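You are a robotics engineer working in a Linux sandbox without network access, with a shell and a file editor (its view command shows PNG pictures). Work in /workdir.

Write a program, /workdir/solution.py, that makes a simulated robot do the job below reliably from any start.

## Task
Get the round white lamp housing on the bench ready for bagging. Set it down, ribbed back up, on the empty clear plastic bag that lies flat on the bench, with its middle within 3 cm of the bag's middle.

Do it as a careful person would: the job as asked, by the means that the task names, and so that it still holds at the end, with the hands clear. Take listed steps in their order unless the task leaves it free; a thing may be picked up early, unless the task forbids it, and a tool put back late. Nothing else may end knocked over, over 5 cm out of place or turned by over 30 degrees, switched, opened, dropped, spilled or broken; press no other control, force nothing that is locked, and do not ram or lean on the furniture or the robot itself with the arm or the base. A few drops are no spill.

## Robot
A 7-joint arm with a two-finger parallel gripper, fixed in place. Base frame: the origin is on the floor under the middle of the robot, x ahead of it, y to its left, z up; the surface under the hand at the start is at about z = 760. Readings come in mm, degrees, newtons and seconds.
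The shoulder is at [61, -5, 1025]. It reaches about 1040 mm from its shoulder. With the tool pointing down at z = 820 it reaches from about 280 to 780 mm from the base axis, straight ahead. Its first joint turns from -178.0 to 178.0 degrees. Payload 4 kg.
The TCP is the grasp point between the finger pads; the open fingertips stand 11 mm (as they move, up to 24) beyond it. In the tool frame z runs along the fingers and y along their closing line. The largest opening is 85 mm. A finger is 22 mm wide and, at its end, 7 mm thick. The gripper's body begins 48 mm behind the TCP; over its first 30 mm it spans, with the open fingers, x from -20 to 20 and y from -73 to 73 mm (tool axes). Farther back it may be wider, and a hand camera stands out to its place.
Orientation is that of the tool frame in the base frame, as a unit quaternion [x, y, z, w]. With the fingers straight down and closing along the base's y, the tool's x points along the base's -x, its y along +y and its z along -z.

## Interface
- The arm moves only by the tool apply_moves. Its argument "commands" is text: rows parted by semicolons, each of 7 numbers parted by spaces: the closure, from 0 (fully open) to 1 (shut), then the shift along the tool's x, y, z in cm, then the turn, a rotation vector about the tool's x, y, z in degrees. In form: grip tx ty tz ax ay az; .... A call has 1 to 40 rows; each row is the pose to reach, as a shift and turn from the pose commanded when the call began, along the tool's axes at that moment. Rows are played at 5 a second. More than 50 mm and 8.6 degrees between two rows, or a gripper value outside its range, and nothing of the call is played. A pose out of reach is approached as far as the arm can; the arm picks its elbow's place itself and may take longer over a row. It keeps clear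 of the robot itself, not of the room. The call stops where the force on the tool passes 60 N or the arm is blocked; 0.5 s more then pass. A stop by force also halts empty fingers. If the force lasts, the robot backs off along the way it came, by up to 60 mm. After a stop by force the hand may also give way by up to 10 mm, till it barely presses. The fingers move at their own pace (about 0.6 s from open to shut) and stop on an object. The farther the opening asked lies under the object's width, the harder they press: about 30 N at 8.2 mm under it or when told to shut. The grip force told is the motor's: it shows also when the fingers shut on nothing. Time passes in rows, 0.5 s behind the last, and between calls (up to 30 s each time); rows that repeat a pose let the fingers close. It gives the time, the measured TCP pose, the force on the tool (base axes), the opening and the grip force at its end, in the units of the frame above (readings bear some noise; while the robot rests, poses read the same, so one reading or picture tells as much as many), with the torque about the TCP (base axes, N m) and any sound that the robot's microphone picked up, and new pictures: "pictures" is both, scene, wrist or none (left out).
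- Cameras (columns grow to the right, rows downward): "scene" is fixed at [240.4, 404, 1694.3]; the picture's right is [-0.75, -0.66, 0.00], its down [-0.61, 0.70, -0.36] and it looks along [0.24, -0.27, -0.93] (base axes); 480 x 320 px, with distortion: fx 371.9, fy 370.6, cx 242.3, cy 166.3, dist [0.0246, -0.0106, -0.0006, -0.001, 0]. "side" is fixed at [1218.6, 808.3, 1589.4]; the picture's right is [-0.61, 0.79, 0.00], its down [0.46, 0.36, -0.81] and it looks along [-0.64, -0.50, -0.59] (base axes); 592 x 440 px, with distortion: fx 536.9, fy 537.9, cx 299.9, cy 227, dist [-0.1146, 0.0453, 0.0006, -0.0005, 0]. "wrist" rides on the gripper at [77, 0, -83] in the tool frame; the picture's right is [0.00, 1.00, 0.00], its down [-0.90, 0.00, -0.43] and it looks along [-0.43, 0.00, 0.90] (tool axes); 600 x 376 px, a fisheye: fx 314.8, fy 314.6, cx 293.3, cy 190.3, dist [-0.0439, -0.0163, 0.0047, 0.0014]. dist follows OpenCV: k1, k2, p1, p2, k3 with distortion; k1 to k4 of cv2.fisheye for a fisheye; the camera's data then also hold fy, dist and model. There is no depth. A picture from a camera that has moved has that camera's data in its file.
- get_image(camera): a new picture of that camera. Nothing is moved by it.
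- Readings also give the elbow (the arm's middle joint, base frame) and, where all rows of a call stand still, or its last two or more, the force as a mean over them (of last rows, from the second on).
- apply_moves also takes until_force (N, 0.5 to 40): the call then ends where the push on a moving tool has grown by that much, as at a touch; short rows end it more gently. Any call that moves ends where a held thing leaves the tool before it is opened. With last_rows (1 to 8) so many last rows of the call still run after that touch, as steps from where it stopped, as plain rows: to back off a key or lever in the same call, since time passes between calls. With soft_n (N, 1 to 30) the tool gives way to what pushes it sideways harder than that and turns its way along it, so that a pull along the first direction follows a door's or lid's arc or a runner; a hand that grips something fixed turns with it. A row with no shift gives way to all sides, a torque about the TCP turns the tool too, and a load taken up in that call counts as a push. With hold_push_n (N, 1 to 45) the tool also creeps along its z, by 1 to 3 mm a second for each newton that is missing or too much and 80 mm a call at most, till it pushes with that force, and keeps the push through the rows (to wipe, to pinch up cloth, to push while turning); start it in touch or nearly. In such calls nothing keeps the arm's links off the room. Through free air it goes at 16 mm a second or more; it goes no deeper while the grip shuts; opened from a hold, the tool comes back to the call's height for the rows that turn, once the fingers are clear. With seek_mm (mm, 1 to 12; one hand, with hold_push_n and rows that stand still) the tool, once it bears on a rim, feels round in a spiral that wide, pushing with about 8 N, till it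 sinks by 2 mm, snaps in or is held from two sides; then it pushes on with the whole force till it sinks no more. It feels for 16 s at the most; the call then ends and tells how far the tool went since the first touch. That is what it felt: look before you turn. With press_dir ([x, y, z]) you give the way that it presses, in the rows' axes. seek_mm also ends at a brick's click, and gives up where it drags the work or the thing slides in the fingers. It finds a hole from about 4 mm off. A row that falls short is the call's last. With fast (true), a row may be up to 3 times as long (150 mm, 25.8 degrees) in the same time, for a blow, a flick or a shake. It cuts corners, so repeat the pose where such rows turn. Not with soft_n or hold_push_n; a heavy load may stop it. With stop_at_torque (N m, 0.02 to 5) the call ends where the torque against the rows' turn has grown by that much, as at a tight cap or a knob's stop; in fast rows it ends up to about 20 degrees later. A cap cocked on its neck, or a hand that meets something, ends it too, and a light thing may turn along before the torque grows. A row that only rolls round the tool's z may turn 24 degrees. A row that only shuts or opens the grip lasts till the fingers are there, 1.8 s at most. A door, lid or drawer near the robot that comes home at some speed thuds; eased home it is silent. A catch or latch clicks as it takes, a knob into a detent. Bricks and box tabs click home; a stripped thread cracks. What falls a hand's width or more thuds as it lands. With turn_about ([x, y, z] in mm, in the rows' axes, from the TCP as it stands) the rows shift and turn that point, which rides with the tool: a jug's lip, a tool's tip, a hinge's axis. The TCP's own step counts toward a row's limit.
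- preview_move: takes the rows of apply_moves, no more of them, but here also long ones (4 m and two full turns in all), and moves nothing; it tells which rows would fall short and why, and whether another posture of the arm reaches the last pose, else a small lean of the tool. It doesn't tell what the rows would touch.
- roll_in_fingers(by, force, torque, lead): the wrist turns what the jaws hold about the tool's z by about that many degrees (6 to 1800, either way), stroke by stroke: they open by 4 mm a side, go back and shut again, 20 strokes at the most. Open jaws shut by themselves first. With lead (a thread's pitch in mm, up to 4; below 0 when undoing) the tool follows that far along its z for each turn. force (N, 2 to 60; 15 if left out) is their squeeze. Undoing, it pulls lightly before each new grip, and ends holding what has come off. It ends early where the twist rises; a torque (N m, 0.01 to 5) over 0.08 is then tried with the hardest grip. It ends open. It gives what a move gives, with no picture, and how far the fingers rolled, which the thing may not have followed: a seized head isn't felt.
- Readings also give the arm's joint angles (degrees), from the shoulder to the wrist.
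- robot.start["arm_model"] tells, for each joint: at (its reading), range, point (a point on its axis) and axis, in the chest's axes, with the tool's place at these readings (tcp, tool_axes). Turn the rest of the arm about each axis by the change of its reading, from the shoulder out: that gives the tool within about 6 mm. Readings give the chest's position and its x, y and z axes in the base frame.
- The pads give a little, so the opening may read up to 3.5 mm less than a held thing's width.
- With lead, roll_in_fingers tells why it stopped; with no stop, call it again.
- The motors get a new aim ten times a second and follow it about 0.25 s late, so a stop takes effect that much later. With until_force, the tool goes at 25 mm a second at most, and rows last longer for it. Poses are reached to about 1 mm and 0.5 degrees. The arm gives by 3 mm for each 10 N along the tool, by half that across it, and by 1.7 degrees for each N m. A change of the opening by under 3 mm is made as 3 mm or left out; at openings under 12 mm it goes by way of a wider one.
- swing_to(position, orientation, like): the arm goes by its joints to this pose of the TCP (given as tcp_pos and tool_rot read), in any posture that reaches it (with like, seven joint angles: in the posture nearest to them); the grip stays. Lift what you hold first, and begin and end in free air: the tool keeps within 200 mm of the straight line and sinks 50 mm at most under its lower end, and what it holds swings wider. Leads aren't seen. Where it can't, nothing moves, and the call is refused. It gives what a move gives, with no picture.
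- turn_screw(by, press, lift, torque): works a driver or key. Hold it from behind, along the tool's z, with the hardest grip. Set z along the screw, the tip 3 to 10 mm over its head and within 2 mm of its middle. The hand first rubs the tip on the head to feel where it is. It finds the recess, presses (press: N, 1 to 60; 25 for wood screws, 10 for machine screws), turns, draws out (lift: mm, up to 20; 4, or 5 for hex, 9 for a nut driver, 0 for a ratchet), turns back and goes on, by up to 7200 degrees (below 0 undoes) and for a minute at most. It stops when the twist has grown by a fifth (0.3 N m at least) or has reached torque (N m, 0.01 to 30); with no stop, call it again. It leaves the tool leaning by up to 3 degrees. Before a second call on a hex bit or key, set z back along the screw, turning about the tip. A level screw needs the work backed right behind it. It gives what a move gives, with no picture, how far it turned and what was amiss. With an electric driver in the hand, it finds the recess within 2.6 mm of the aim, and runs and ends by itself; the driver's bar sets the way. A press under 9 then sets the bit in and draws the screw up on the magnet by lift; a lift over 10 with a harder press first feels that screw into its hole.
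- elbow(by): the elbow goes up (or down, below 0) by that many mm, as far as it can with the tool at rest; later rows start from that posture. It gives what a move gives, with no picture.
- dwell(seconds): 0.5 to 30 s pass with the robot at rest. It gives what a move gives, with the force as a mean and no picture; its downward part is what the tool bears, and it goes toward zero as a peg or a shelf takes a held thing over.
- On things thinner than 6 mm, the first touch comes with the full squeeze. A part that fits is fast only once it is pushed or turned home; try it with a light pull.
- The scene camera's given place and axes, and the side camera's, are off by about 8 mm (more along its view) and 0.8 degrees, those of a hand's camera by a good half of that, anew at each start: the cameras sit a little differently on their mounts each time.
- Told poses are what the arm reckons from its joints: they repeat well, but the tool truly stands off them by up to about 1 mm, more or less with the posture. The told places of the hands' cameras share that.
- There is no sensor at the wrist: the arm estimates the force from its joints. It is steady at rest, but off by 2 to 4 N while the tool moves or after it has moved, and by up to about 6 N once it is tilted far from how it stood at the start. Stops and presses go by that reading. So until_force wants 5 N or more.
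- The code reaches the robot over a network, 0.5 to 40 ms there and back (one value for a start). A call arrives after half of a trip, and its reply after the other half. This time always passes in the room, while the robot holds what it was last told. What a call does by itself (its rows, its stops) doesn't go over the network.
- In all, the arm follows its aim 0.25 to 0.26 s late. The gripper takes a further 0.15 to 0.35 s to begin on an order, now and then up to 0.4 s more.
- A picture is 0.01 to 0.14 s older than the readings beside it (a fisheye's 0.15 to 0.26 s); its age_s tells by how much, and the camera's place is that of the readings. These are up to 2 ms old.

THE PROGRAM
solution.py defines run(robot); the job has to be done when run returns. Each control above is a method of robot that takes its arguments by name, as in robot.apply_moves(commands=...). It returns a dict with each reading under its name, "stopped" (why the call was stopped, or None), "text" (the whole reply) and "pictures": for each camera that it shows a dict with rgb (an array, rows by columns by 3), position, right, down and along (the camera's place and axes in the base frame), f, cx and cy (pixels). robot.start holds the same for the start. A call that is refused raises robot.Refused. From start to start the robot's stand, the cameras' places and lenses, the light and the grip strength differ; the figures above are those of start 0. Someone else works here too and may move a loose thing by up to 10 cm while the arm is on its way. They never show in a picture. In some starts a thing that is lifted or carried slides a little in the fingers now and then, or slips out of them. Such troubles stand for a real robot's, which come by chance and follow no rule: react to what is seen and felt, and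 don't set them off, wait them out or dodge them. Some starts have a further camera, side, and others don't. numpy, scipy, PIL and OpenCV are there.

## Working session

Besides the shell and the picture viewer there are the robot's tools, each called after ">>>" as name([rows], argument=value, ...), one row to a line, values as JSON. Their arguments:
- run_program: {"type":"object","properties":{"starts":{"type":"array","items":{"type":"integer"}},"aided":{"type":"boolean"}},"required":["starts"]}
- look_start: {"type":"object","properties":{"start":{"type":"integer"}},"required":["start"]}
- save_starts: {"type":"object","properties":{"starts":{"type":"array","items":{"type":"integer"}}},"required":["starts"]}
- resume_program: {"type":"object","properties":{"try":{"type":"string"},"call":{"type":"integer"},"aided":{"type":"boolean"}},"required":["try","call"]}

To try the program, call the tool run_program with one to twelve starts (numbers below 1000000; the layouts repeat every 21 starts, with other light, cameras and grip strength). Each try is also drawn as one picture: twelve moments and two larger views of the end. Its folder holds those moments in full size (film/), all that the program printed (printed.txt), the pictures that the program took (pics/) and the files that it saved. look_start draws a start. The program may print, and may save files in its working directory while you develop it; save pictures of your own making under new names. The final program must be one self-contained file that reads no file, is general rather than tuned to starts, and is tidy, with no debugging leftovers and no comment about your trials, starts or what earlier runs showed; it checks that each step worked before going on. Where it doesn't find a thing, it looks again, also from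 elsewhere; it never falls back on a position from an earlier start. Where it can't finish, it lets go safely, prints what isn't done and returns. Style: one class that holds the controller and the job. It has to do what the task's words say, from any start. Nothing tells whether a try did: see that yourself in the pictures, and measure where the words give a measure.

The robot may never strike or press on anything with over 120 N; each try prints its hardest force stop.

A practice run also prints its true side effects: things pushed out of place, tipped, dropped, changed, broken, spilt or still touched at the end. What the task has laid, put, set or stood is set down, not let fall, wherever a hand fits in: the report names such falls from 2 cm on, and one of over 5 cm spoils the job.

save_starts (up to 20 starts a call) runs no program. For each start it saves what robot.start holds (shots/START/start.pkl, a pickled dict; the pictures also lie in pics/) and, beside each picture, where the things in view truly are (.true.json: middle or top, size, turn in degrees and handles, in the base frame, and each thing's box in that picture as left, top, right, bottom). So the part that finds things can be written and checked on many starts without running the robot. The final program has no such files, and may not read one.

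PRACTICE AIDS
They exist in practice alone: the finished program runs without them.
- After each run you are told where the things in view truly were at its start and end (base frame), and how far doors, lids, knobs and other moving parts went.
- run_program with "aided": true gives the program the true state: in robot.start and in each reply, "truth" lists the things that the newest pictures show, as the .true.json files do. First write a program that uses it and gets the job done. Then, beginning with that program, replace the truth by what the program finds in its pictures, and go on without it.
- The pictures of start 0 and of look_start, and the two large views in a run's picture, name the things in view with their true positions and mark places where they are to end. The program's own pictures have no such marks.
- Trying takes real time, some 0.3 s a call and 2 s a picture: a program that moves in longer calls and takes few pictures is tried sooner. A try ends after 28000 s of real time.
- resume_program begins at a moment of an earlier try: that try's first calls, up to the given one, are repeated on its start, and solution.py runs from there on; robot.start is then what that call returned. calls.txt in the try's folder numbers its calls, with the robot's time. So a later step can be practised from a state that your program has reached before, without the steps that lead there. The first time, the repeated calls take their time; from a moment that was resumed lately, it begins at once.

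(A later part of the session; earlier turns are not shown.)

```bash
cd /workdir && cat solution.py
```

```text
"""Set the lamp housing, ribbed back up, in the middle of the clear bag.

The housing is wider than the jaws open, so it is held across one of its two clip brackets,
with the fingers leaning along its conical wall. It is carried low, so that a slip does no harm.
Lengths are in mm and angles in degrees, in the base frame.
"""
import cv2
import numpy as np
from scipy.spatial.transform import Rotation

# The things.
BENCH_Z = 760.0
BACK_Z = BENCH_Z + 36.0        # height of the housing's ribbed back
FLANGE_RADIUS = 86.0
BRACKET_RADIUS = 66.0          # from the housing's middle to each clip bracket
BRACKET_WIDTH = 36.0
BAG_SIZE = (220.0, 260.0)

# The job.
TOLERANCE = 15.0               # half of what the task allows
ROUNDS = 24                    # of looking, gripping and carrying
TOUCH_FORCE = 7.0

# The grip. Radii are those of the TCP from the housing's middle.
FULL_OPENING = 85.0
APPROACH_OPENING = 60.0
GRIP_LEAN = 10.0
GRIP_Z = BENCH_Z + 30.5        # the shut fingertips just reach the flange
HOVER_Z = BENCH_Z + 95.0
HOVER_RADIUS = 66.0            # the hand camera sees both the hole and the bracket
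DESCENT_RADIUS = 88.0          # the fingers pass outside the wall
SEAT_RADIUS = 73.5             # the open fingers are sure to touch the wall
HELD_RADIUS = 80.0             # the shut fingers lie against the wall

# Carrying, and drawing in a housing that lies too far off to be gripped.
CARRY_CLEARANCE = 14.0
CARRY_STEP = 45.0
SLIP_PIXELS = 6.0
HOOK_LEAN = -45.0
HOOK_RADIUS = 105.0
HOOK_STROKE = 150.0

# The views. Heights are those of the hand camera over the bench.
SEARCH_HALF_WIDTH = 800.0      # a square that holds all the arm can reach ahead of it
SEARCH_CENTRE = (520.0, 0.0)
VIEW_LEAN = -15.0
CLOSE_HEIGHT = 260.0
WIDE_HEIGHT = 430.0
SURVEY = [(480, 0), (480, 45), (720, 45), (720, 0), (720, -45), (480, -45)]  # distance, bearing


def heading(angle):
    """Level unit vector (x, y) at this angle."""
    return np.array([np.cos(np.radians(angle)), np.sin(np.radians(angle))])


def bearing(vector):
    """Angle of a vector's level part."""
    return np.degrees(np.arctan2(vector[1], vector[0]))


def wrap(angle):
    """The same angle, between -180 and 180."""
    return (angle + 180) % 360 - 180


def distance(a, b):
    return np.linalg.norm(np.subtract(a, b), axis=-1)


def orientation(yaw, lean):
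    """Tool axes as columns: the camera faces along yaw, and lean swings the fingertips that way."""
    y = np.r_[heading(yaw + 90), 0]
    z = np.r_[heading(yaw) * np.sin(np.radians(lean)), -np.cos(np.radians(lean))]
    return np.column_stack([np.cross(y, z), y, z])


def project(picture, points):
    """Pixel columns and rows of base-frame points; off the picture where they are out of view."""
    rays = points - picture["position"]
    x, y, z = (rays @ picture[axis] for axis in ("right", "down", "along"))
    k = picture.get("dist", np.zeros(5))
    off_axis = np.arctan2(np.hypot(x, y), z)
    if picture.get("model") == "fisheye":
        t2 = off_axis ** 2
        bent = off_axis * (1 + t2 * (k[0] + t2 * (k[1] + t2 * (k[2] + t2 * k[3]))))
        scale = bent / (np.hypot(x, y) + 1e-9)
        a, b = x * scale, y * scale
    else:
        x, y = x / np.maximum(z, 1), y / np.maximum(z, 1)
        r2 = x * x + y * y
        scale = 1 + r2 * (k[0] + r2 * (k[1] + r2 * k[4]))
        a = x * scale + 2 * k[2] * x * y + k[3] * (r2 + 2 * x * x)
        b = y * scale + 2 * k[3] * x * y + k[2] * (r2 + 2 * y * y)
    in_view = off_axis < 1.0
    columns = np.where(in_view, picture["f"] * a + picture["cx"], -99)
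    rows = np.where(in_view, picture.get("fy", picture["f"]) * b + picture["cy"], -99)
    return columns.astype(np.float32), rows.astype(np.float32)


def grid(centre, half, step):
    """Square array of places (x, y) round a centre; x grows with the column."""
    ticks = np.arange(-(half // step), half // step + 1) * step
    return np.dstack(np.meshgrid(ticks, ticks)) + centre


def at_height(places, z):
    return np.dstack([places, np.full(places.shape[:2], z)])


def sample(picture, layer, places, z):
    """A per-pixel layer of the picture, read at places (x, y) at height z; NaN where unseen."""
    return cv2.remap(layer.astype(np.float32), *project(picture, at_height(places, z)),
                     cv2.INTER_LINEAR, borderValue=(np.nan,) * 4)


def blur(layer, sigma):
    return cv2.GaussianBlur(layer.astype(np.float32), (0, 0), sigma)


def box_mean(layer, half_width, half_height):
    return cv2.blur(layer, (2 * half_width + 1, 2 * half_height + 1), borderType=cv2.BORDER_CONSTANT)


def ring_mean(layer, inner, outer, least_seen):
    """Mean of the seen cells in a ring round each cell; NaN where too small a share is seen."""
    radius = distance(grid((0, 0), outer, 1), (0, 0))
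    kernel = ((radius >= inner) & (radius <= outer)).astype(np.float32)
    total, seen = (cv2.filter2D(part, -1, kernel / kernel.sum(), borderType=cv2.BORDER_CONSTANT)
                   for part in (np.nan_to_num(layer), np.isfinite(layer).astype(np.float32)))
    return np.where(seen > least_seen, total / np.maximum(seen, 1e-6), np.nan)


def peak(layer):
    """Index and value of a layer's greatest cell; unseen cells count as zero."""
    layer = np.nan_to_num(layer)
    index = np.unravel_index(layer.argmax(), layer.shape)
    return index, float(layer[index])


def whiteness(picture):
    """0 to 1 for each pixel: bright for this picture, and without the warm tone of wood or card."""
    rgb = blur(picture["rgb"], 0.7)
    neutral = np.clip((rgb[..., 2] / (rgb[..., 0] + 1) - 0.75) / 0.08, 0, 1)
    ground, top = np.percentile(rgb.min(2), (25, 99.8))
    return neutral * np.clip((rgb.min(2) - ground) / (top - ground + 1), 0, 1)


def find_hole(picture, guess):
    """Place of the cable hole in the middle of the housing's white back, near a guess, or None."""
    places = grid(guess, 90, 1)
    shade = sample(picture, picture["rgb"].min(2), places, BACK_Z)
    white = sample(picture, whiteness(picture) > 0.3, places, BACK_Z)
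    around = ring_mean(shade, 8, 12, 0.4) + 1
    spots = 1 - ring_mean(shade, 0, 3.5, 0.9) / around
    on_back = (ring_mean(white, 8, 14, 0.4) > 0.75) & (ring_mean(white, 14, 50, 0.35) > 0.7)
    index, darkness = peak(spots * (on_back & (distance(places, guess) < 35)))
    if darkness < 0.3:
        return None
    weights = np.nan_to_num(1 - shade / around[index] - darkness / 2).clip(0)
    weights *= distance(places, places[index]) < 8
    return np.tensordot(weights, places, 2) / weights.sum()


def find_clip_line(picture, middle):
    """Angle (0 to 180) of the line through the housing's two black brackets, or None."""
    angles = np.arange(360)
    rings = middle + np.array([heading(angles).T * (BRACKET_RADIUS + d) for d in range(-6, 11, 2)])
    brightness = picture["rgb"].max(2)
    light = sample(picture, brightness, rings, BACK_Z)
    light /= np.nanmedian(sample(picture, brightness, grid(middle, 30, 2), BACK_Z))
    bands = (light[:-2] + light[1:-1] + light[2:]) / 3

    def arc(first, last):
        return bands[:, (angles[:, None] + np.arange(first, last + 1)) % 360].mean(2)

    gaps = (np.minimum(arc(-25, -15), arc(15, 25)) - arc(-14, 14)).reshape(-1, 2, 180)
    (_, line), contrast = peak(np.nansum(gaps, 1) / np.isfinite(gaps).sum(1).clip(1))
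    return float(line) if contrast > 0.1 else None


def find_housing(picture):
    """Middle of the housing, a white disc with a hole and two black brackets, or None."""
    step = 4
    places = grid(SEARCH_CENTRE, SEARCH_HALF_WIDTH, step)
    white = sample(picture, np.clip(whiteness(picture) * 2.5 - 0.6, 0, 1), places, BACK_Z - 10)
    discs = ring_mean(white, 0, 52 / step, 0.5) - ring_mean(white, 108 / step, 132 / step, 0.25)
    for _ in range(5):
        index, contrast = peak(discs)
        if contrast < 0.6:
            break
        middle = find_hole(picture, places[index])
        if middle is not None and find_clip_line(picture, middle) is not None:
            return middle
        discs[distance(places, places[index]) < FLANGE_RADIUS] = 0
    return None


def bag_evidence(picture, places, step):
    """Maps of the bench: slopes of the film's grey haze along x and y, its glints, what is seen."""
    rgb = picture["rgb"]
    soft = blur(rgb, 0.8)
    grey = np.log((soft[..., 2] + 5) / (soft[..., 0] + 5))
    grey[soft.max(2) < 55] = np.nan
    ground = cv2.medianBlur(rgb.min(2), 21)
    glint = ((rgb.min(2) > 1.35 * ground + 10) & (rgb[..., 2] > 0.82 * rgb[..., 0])
             & (ground > 45) & (ground < 150))
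    grey, glint = cv2.split(sample(picture, np.dstack([grey, glint]), places, BENCH_Z))

    housing = find_housing(picture)
    if housing is not None:
        eye = picture["position"]
        for z in np.linspace(BENCH_Z, BACK_Z, 4):
            rays = eye[:2] + (places - eye[:2]) * (eye[2] - z) / (eye[2] - BENCH_Z)
            grey[distance(rays, housing) < FLANGE_RADIUS + 5] = np.nan

    seen = np.isfinite(grey)
    sparkle = np.clip(blur(np.nan_to_num(glint) * seen, 5 / step) / 0.03, 0, 1) * seen
    grey = blur(np.nan_to_num(grey), 2.5 / step) / np.maximum(blur(seen, 2.5 / step), 1e-3)
    slope_y, slope_x = np.gradient(np.where(seen, grey, np.nan), step)
    return np.nan_to_num(np.dstack([slope_x, slope_y, sparkle, seen])).astype(np.float32)


def find_bag(picture, centre=SEARCH_CENTRE, half=SEARCH_HALF_WIDTH, step=4, least_fit=0.55):
    """Middle of the bag-sized rectangle with hazy edges and with glints inside only, or None."""
    places = grid(centre, half, step)
    evidence = bag_evidence(picture, places, step)
    mid = (len(places) - 1) / 2
    a, b = (round(side / 2 / step) for side in BAG_SIZE)
    margin = round(24 / step)
    growth = (2 * (a + margin) + 1) * (2 * (b + margin) + 1) / ((2 * a + 1) * (2 * b + 1))
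    best_fit, middle = least_fit, None
    for angle in range(0, 180, step):
        turn = cv2.getRotationMatrix2D((mid, mid), angle, 1)
        slope_x, slope_y, sparkle, seen = cv2.split(cv2.warpAffine(evidence, turn, places.shape[:2]))
        c, s = heading(angle).tolist()
        across = box_mean(np.tanh((c * slope_x + s * slope_y) / 0.008), 0, b)
        along = box_mean(np.tanh((c * slope_y - s * slope_x) / 0.008), a, 0)
        edges = (np.roll(across, a, 1) - np.roll(across, -a, 1)
                 + np.roll(along, b, 0) - np.roll(along, -b, 0)) / 4
        inside = box_mean(sparkle, a, b)
        outside = (box_mean(sparkle, a + margin, b + margin) * growth - inside) / (growth - 1)
        glints = np.minimum(inside / np.maximum(box_mean(seen, a, b), 0.4), 0.4) - outside
        (row, column), fit = peak((edges + glints)[b:-b, a:-a])
        if fit > best_fit:
            cell = cv2.invertAffineTransform(turn) @ (column + a, row + b, 1)
            best_fit, middle = fit, centre + (cell - mid) * step
    return middle


def rib_pattern(picture):
    """The picture's fine detail, freed of exposure and shadows."""
    grey = blur(picture["rgb"].min(2), 1.2)
    return np.clip(128 + 500 * (grey / (blur(grey, 8) + 1) - 1), 0, 255).astype(np.uint8)


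def back_corners(picture, middle):
    """Pixels of well-marked points on the housing's back."""
    rim = middle + heading(np.arange(0, 360, 10)).T[None] * (BRACKET_RADIUS - 16)
    columns, rows = project(picture, at_height(rim, BACK_Z))
    outline = np.column_stack([columns[columns > -99], rows[columns > -99]]).astype(np.int32)
    mask = cv2.fillConvexPoly(np.zeros(picture["rgb"].shape[:2], np.uint8), cv2.convexHull(outline), 1)
    return cv2.goodFeaturesToTrack(rib_pattern(picture), 40, 0.03, 15, mask=mask, blockSize=9)


def drift(before, corners, after):
    """How many pixels most of the corners have moved between two pictures; lost ones count as far."""
    moved, found, _ = cv2.calcOpticalFlowPyrLK(rib_pattern(before), rib_pattern(after), corners, None,
                                               winSize=(31, 31), maxLevel=3)
    return np.percentile(np.where(found, distance(moved, corners), 999), 65)


class HousingJob:
    """Controller of the arm, and the job. A pose is (x, y, z, yaw, lean) of the TCP."""

    def __init__(self, robot):
        self.robot = robot
        self.state = robot.start
        self.opening = FULL_OPENING
        self.posture_set = False       # whether the arm has swung into its elbow-up posture
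        self.holding = False
        self.slip_limit = SLIP_PIXELS
        self.camera_shift = None       # the hand camera's true place less its given one, in tool axes
        self.cameras = list(robot.start["pictures"])
        self.camera_mount = self.axes.T @ (robot.start["pictures"]["wrist"]["position"] - self.tcp)

        model = robot.start["arm_model"]
        shoulder, elbow, wrist = np.array(model["point"])[[1, 3, 5]]
        self.shoulder = robot.start["chest position"] + shoulder @ np.array(robot.start["chest axes"])
        self.arm_length = distance(shoulder, elbow) + distance(elbow, wrist)
        self.hand_length = distance(wrist, model["tcp"])

    # Controller

    @property
    def tcp(self):
        return np.array(self.state["tcp_pos"], float)

    @property
    def axes(self):
        return Rotation.from_quat(self.state["tool_rot"]).as_matrix()

    @property
    def pose(self):
        yaw = bearing(self.axes[:, 1]) - 90
        lean = np.degrees(np.arctan2(self.axes[:2, 2] @ heading(yaw), -self.axes[2, 2]))
        return np.r_[self.tcp, yaw, lean]

    def inward(self, place):
        """The yaw that faces the robot from a place; the last joint is at mid range there."""
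        return bearing(place[:2] - self.shoulder[:2]) + 180

    def stretch(self, pose):
        """Distance from shoulder to wrist at a pose, as a share of the arm's length."""
        wrist = pose[:3] - orientation(*pose[3:])[:, 2] * self.hand_length
        return distance(wrist, self.shoulder) / self.arm_length

    def play(self, poses, **options):
        """Run through up to 40 poses in one call."""
        axes, rows = self.axes, []
        for pose in poses:
            shift = axes.T @ (pose[:3] - self.tcp) / 10
            turn = Rotation.from_matrix(axes.T @ orientation(*pose[3:])).as_rotvec(degrees=True)
            rows.append(" ".join(f"{v:.3f}" for v in (1 - self.opening / FULL_OPENING, *shift, *turn)))
        self.state = self.robot.apply_moves(commands=";".join(rows), **options)

    def move(self, goal, row=35.0, **options):
        """Go to a pose on an arc round the robot, and settle. Tells whether the tool got there."""
        ends = np.array([(distance(pose[:2], self.shoulder[:2]), self.inward(pose), pose[2],
                          wrap(pose[3] - self.inward(pose)), pose[4]) for pose in (self.pose, goal)])
        radial, swing, rise, roll, tilt = ends[1] - ends[0]
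        length = np.linalg.norm([radial, np.radians(swing) * ends[:, 0].max(), rise])
        count = int(max(length / row, np.hypot(swing + roll, tilt) / 7)) + 1
        poses = [np.r_[self.shoulder[:2] - radius * heading(inward), z, inward + yaw, lean]
                 for radius, inward, z, yaw, lean in np.linspace(*ends, count + 1)[1:]]
        poses += poses[-1:] * 2
        for first in range(0, len(poses), 40):
            self.play(poses[first:first + 40], **options)
            if self.state["stopped"]:
                return False
        return distance(self.tcp, goal[:3]) < 6

    def travel(self, goal):
        """Go through free air; by the joints at first, and wherever the posture bars the way."""
        if self.posture_set and self.move(goal):
            return
        if self.tcp[2] < HOVER_Z + 30:
            self.move(self.pose + (0, 0, HOVER_Z + 30 - self.tcp[2], 0, 0))
        self.state = self.robot.swing_to(
            position=goal[:3].tolist(),
            orientation=Rotation.from_matrix(orientation(*goal[3:])).as_quat().tolist(),
            like=[float(self.inward(goal) - 180), 30, 0, 85, 0, 55, float(wrap(goal[3] - self.inward(goal)))])
        self.posture_set = True
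        if not self.move(goal):
            raise RuntimeError("the arm can't get to where it has to be")

    def set_opening(self, opening):
        self.opening = opening
        self.play([self.pose] * 5)

    def picture(self, camera="wrist"):
        picture = dict(self.robot.get_image(camera=camera)["pictures"][camera])
        if camera == "wrist" and self.camera_shift is not None:
            picture["position"] = picture["position"] + self.axes @ self.camera_shift
        return picture

    # Looking

    def view(self, place, height, turn=0.0):
        """A picture from the hand camera over a place, or from as near to that as the arm gets."""
        inward = self.inward(place)
        eye, angles = np.r_[place, BENCH_Z + height], (inward + turn, VIEW_LEAN)
        pose = np.r_[eye - orientation(*angles) @ self.camera_mount, angles]
        for _ in range(60):
            stretch = self.stretch(pose)
            pose[:2] += 5 * heading(inward) * (int(stretch > 0.98) - int(stretch < 0.42))
        self.travel(pose)
        return self.picture()

    def calibrate(self, place):
        """Learn the hand camera's offset: seen from three yaws, the hole circles by that much."""
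        turns, holes = (-45, 0, 45), []
        for turn in turns:
            hole = find_hole(self.view(place, CLOSE_HEIGHT, turn), place)
            if hole is None:
                return
            holes.append(complex(*hole))
        terms = np.column_stack([np.ones(3), np.exp(1j * np.radians(np.subtract(turns, turns[-1])))])
        solution = np.linalg.lstsq(terms, holes, rcond=None)[0]
        error = solution[1]
        if np.linalg.norm(terms @ solution - holes) < 2 and abs(error) < 18:
            self.camera_shift = -self.axes.T @ (error.real, error.imag, 0)

    def inspect_housing(self, place):
        """The housing's middle and clip line as seen from close above, or None."""
        for _ in range(3):
            if self.camera_shift is None:
                self.calibrate(place)
            picture = self.view(place, CLOSE_HEIGHT)
            middle = find_housing(picture)
            if middle is None:
                return None
            if distance(middle, place) < 25 and self.camera_shift is not None:
                break
            place = middle
        return middle, find_clip_line(picture, middle)

    def inspect_bag(self, place):
        """The bag's middle as seen from above, with the picture, or None."""
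        for _ in range(3):
            picture = self.view(place, WIDE_HEIGHT)
            middle = find_bag(picture, place, 340, 2, 0.65)
            if middle is None:
                return None
            if distance(middle, place) < 30:
                return middle, picture
            place = middle
        return None

    def spot(self, find, pictures):
        """Rough places of a thing in some pictures."""
        return [place for place in map(find, pictures) if place is not None]

    def locate(self, name, find, inspect, leads):
        """Inspect each lead; failing that, look with all cameras from one place after another."""
        survey = [self.shoulder[:2] + radius * heading(angle) for radius, angle in SURVEY]
        stations = leads[:1] + survey * 2
        while True:
            for place in leads:
                found = inspect(place)
                if found:
                    return found
            if not stations:
                raise RuntimeError(f"the {name} wasn't found")
            pictures = [self.view(stations.pop(0), WIDE_HEIGHT)]
            pictures += [self.picture(camera) for camera in self.cameras if camera != "wrist"]
            leads = self.spot(find, pictures)

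    # Handling

    @staticmethod
    def grip_pose(middle, yaw, radius, z):
        return np.r_[middle + radius * heading(yaw), z, yaw, GRIP_LEAN]

    @property
    def on_bracket(self):
        return abs(self.state["gripper_width"] - BRACKET_WIDTH) < 4

    @property
    def held_middle(self):
        """Where the housing's middle is while a bracket is gripped."""
        return self.tcp[:2] - HELD_RADIUS * heading(self.pose[3])

    def draw_in(self, middle, yaw):
        """Slide the housing along yaw into gripping reach, with the open fingers hooked behind it."""
        behind = middle - HOOK_RADIUS * heading(yaw)
        self.travel(np.r_[behind, HOVER_Z, yaw, HOOK_LEAN])
        if self.move(np.r_[behind, GRIP_Z, yaw, HOOK_LEAN], row=5, until_force=TOUCH_FORCE + 2):
            goal = self.pose + (*(HOOK_STROKE * heading(yaw)), 0, 0, 0)
            self.move(goal, row=5, until_force=2 * TOUCH_FORCE, soft_n=4)

    def pick(self, middle, yaw):
        """Look once more from just above, and grip the bracket that lies along yaw. Tells if it is held."""
        self.travel(self.grip_pose(middle, yaw, HOVER_RADIUS, HOVER_Z))
        picture = self.picture()
        middle = find_hole(picture, middle)
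        line = None if middle is None else find_clip_line(picture, middle)
        if line is None or abs(wrap(2 * (line - yaw)) / 2) > 6:
            return False

        self.opening = APPROACH_OPENING
        for radius, z in ((DESCENT_RADIUS, BACK_Z + 38), (DESCENT_RADIUS, GRIP_Z), (SEAT_RADIUS, GRIP_Z)):
            if not self.move(self.grip_pose(middle, yaw, radius, z), row=4, until_force=TOUCH_FORCE + 2):
                return False
        self.holding = True
        self.set_opening(0.0)
        return self.on_bracket

    def carry(self, goal):
        """Lift the housing and bring it over the goal in short steps; stop early if it slips."""
        reference = self.picture()
        corners = back_corners(reference, self.held_middle)
        lifted = self.pose + (0, 0, CARRY_CLEARANCE, 0, 0)
        way = np.r_[goal - self.held_middle, 0, 0, 0]
        for share in np.linspace(0, 1, int(np.linalg.norm(way) / CARRY_STEP) + 2):
            if not (self.move(lifted + share * way, row=12) and self.on_bracket
                    and drift(reference, corners, self.picture()) < self.slip_limit):
                print("The housing has slipped or snagged; setting it down before going on.")
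                if share == 0:
                    self.slip_limit += SLIP_PIXELS / 2    # weak fingers let it sag at every lift
                return

    def let_go(self):
        """Lower what is held until it rests, open the fingers and rise. Tells whether the hand is clear."""
        if self.holding:
            if self.on_bracket and self.tcp[2] > GRIP_Z + 3:
                self.move(self.pose + (0, 0, GRIP_Z - 5 - self.tcp[2], 0, 0), row=3, until_force=TOUCH_FORCE)
            self.set_opening(APPROACH_OPENING)
            if self.state["gripper_width"] < BRACKET_WIDTH + 10:
                return False
            self.holding = False
        if self.tcp[2] < HOVER_Z - 10:
            self.move(self.pose + (*(5 * heading(self.pose[3])), HOVER_Z - self.tcp[2], 0, 0), row=12)
        self.opening = FULL_OPENING
        return self.tcp[2] >= HOVER_Z - 10

    # The job

    def work(self):
        """Look, move the housing and look again, until it is seen to rest in the bag's middle."""
        pictures = self.robot.start["pictures"].values()
        housing_leads, bag_leads = self.spot(find_housing, pictures), self.spot(find_bag, pictures)
        for _ in range(ROUNDS):
            housing, line = self.locate("housing", find_housing, self.inspect_housing, housing_leads)
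            bag, picture = self.locate("bag", find_bag, self.inspect_bag, bag_leads)
            housing_leads, bag_leads = [housing], [bag]
            resting = find_hole(picture, bag)
            if resting is not None and distance([resting, housing], bag).max() < TOLERANCE:
                print(f"Done: the housing lies on the bag, {distance(resting, bag):.0f} mm from its middle.")
                return

            inward = self.inward((housing + bag) / 2)
            yaw = inward + wrap(2 * (line - inward)) / 2
            if self.stretch(self.grip_pose(housing, yaw, HOVER_RADIUS, HOVER_Z)) > 0.99:
                self.draw_in(housing, bearing(bag - housing))
            elif self.pick(housing, yaw):
                self.carry(bag)
                housing_leads = [self.held_middle]
            if not self.let_go():
                raise RuntimeError("the hand didn't come clear of it")
        raise RuntimeError("no attempt brought it there")

    def run(self):
        try:
            self.work()
        except (RuntimeError, self.robot.Refused) as trouble:
            self.let_go()
            print(f"Not done: the housing isn't known to lie in the middle of the bag; {trouble}.")


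def run(robot):
    HousingJob(robot).run()
```

View /workdir/v1.png

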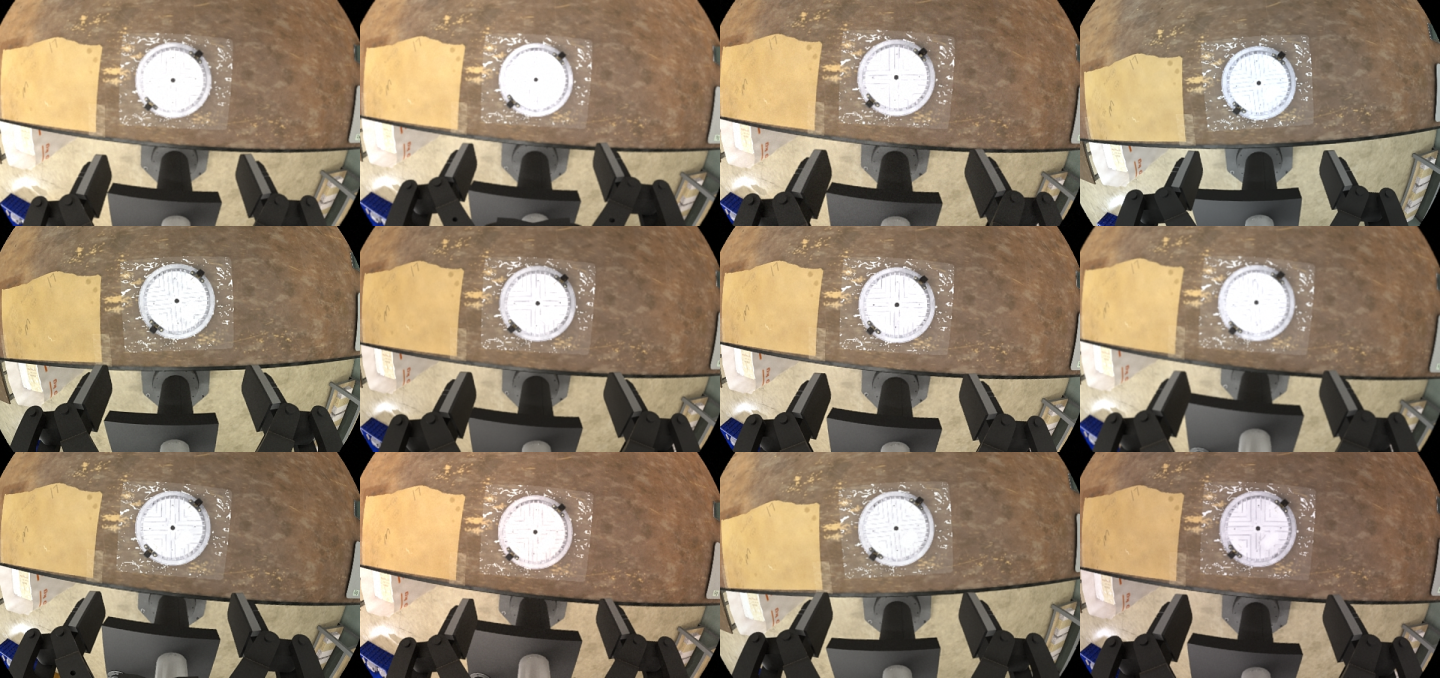

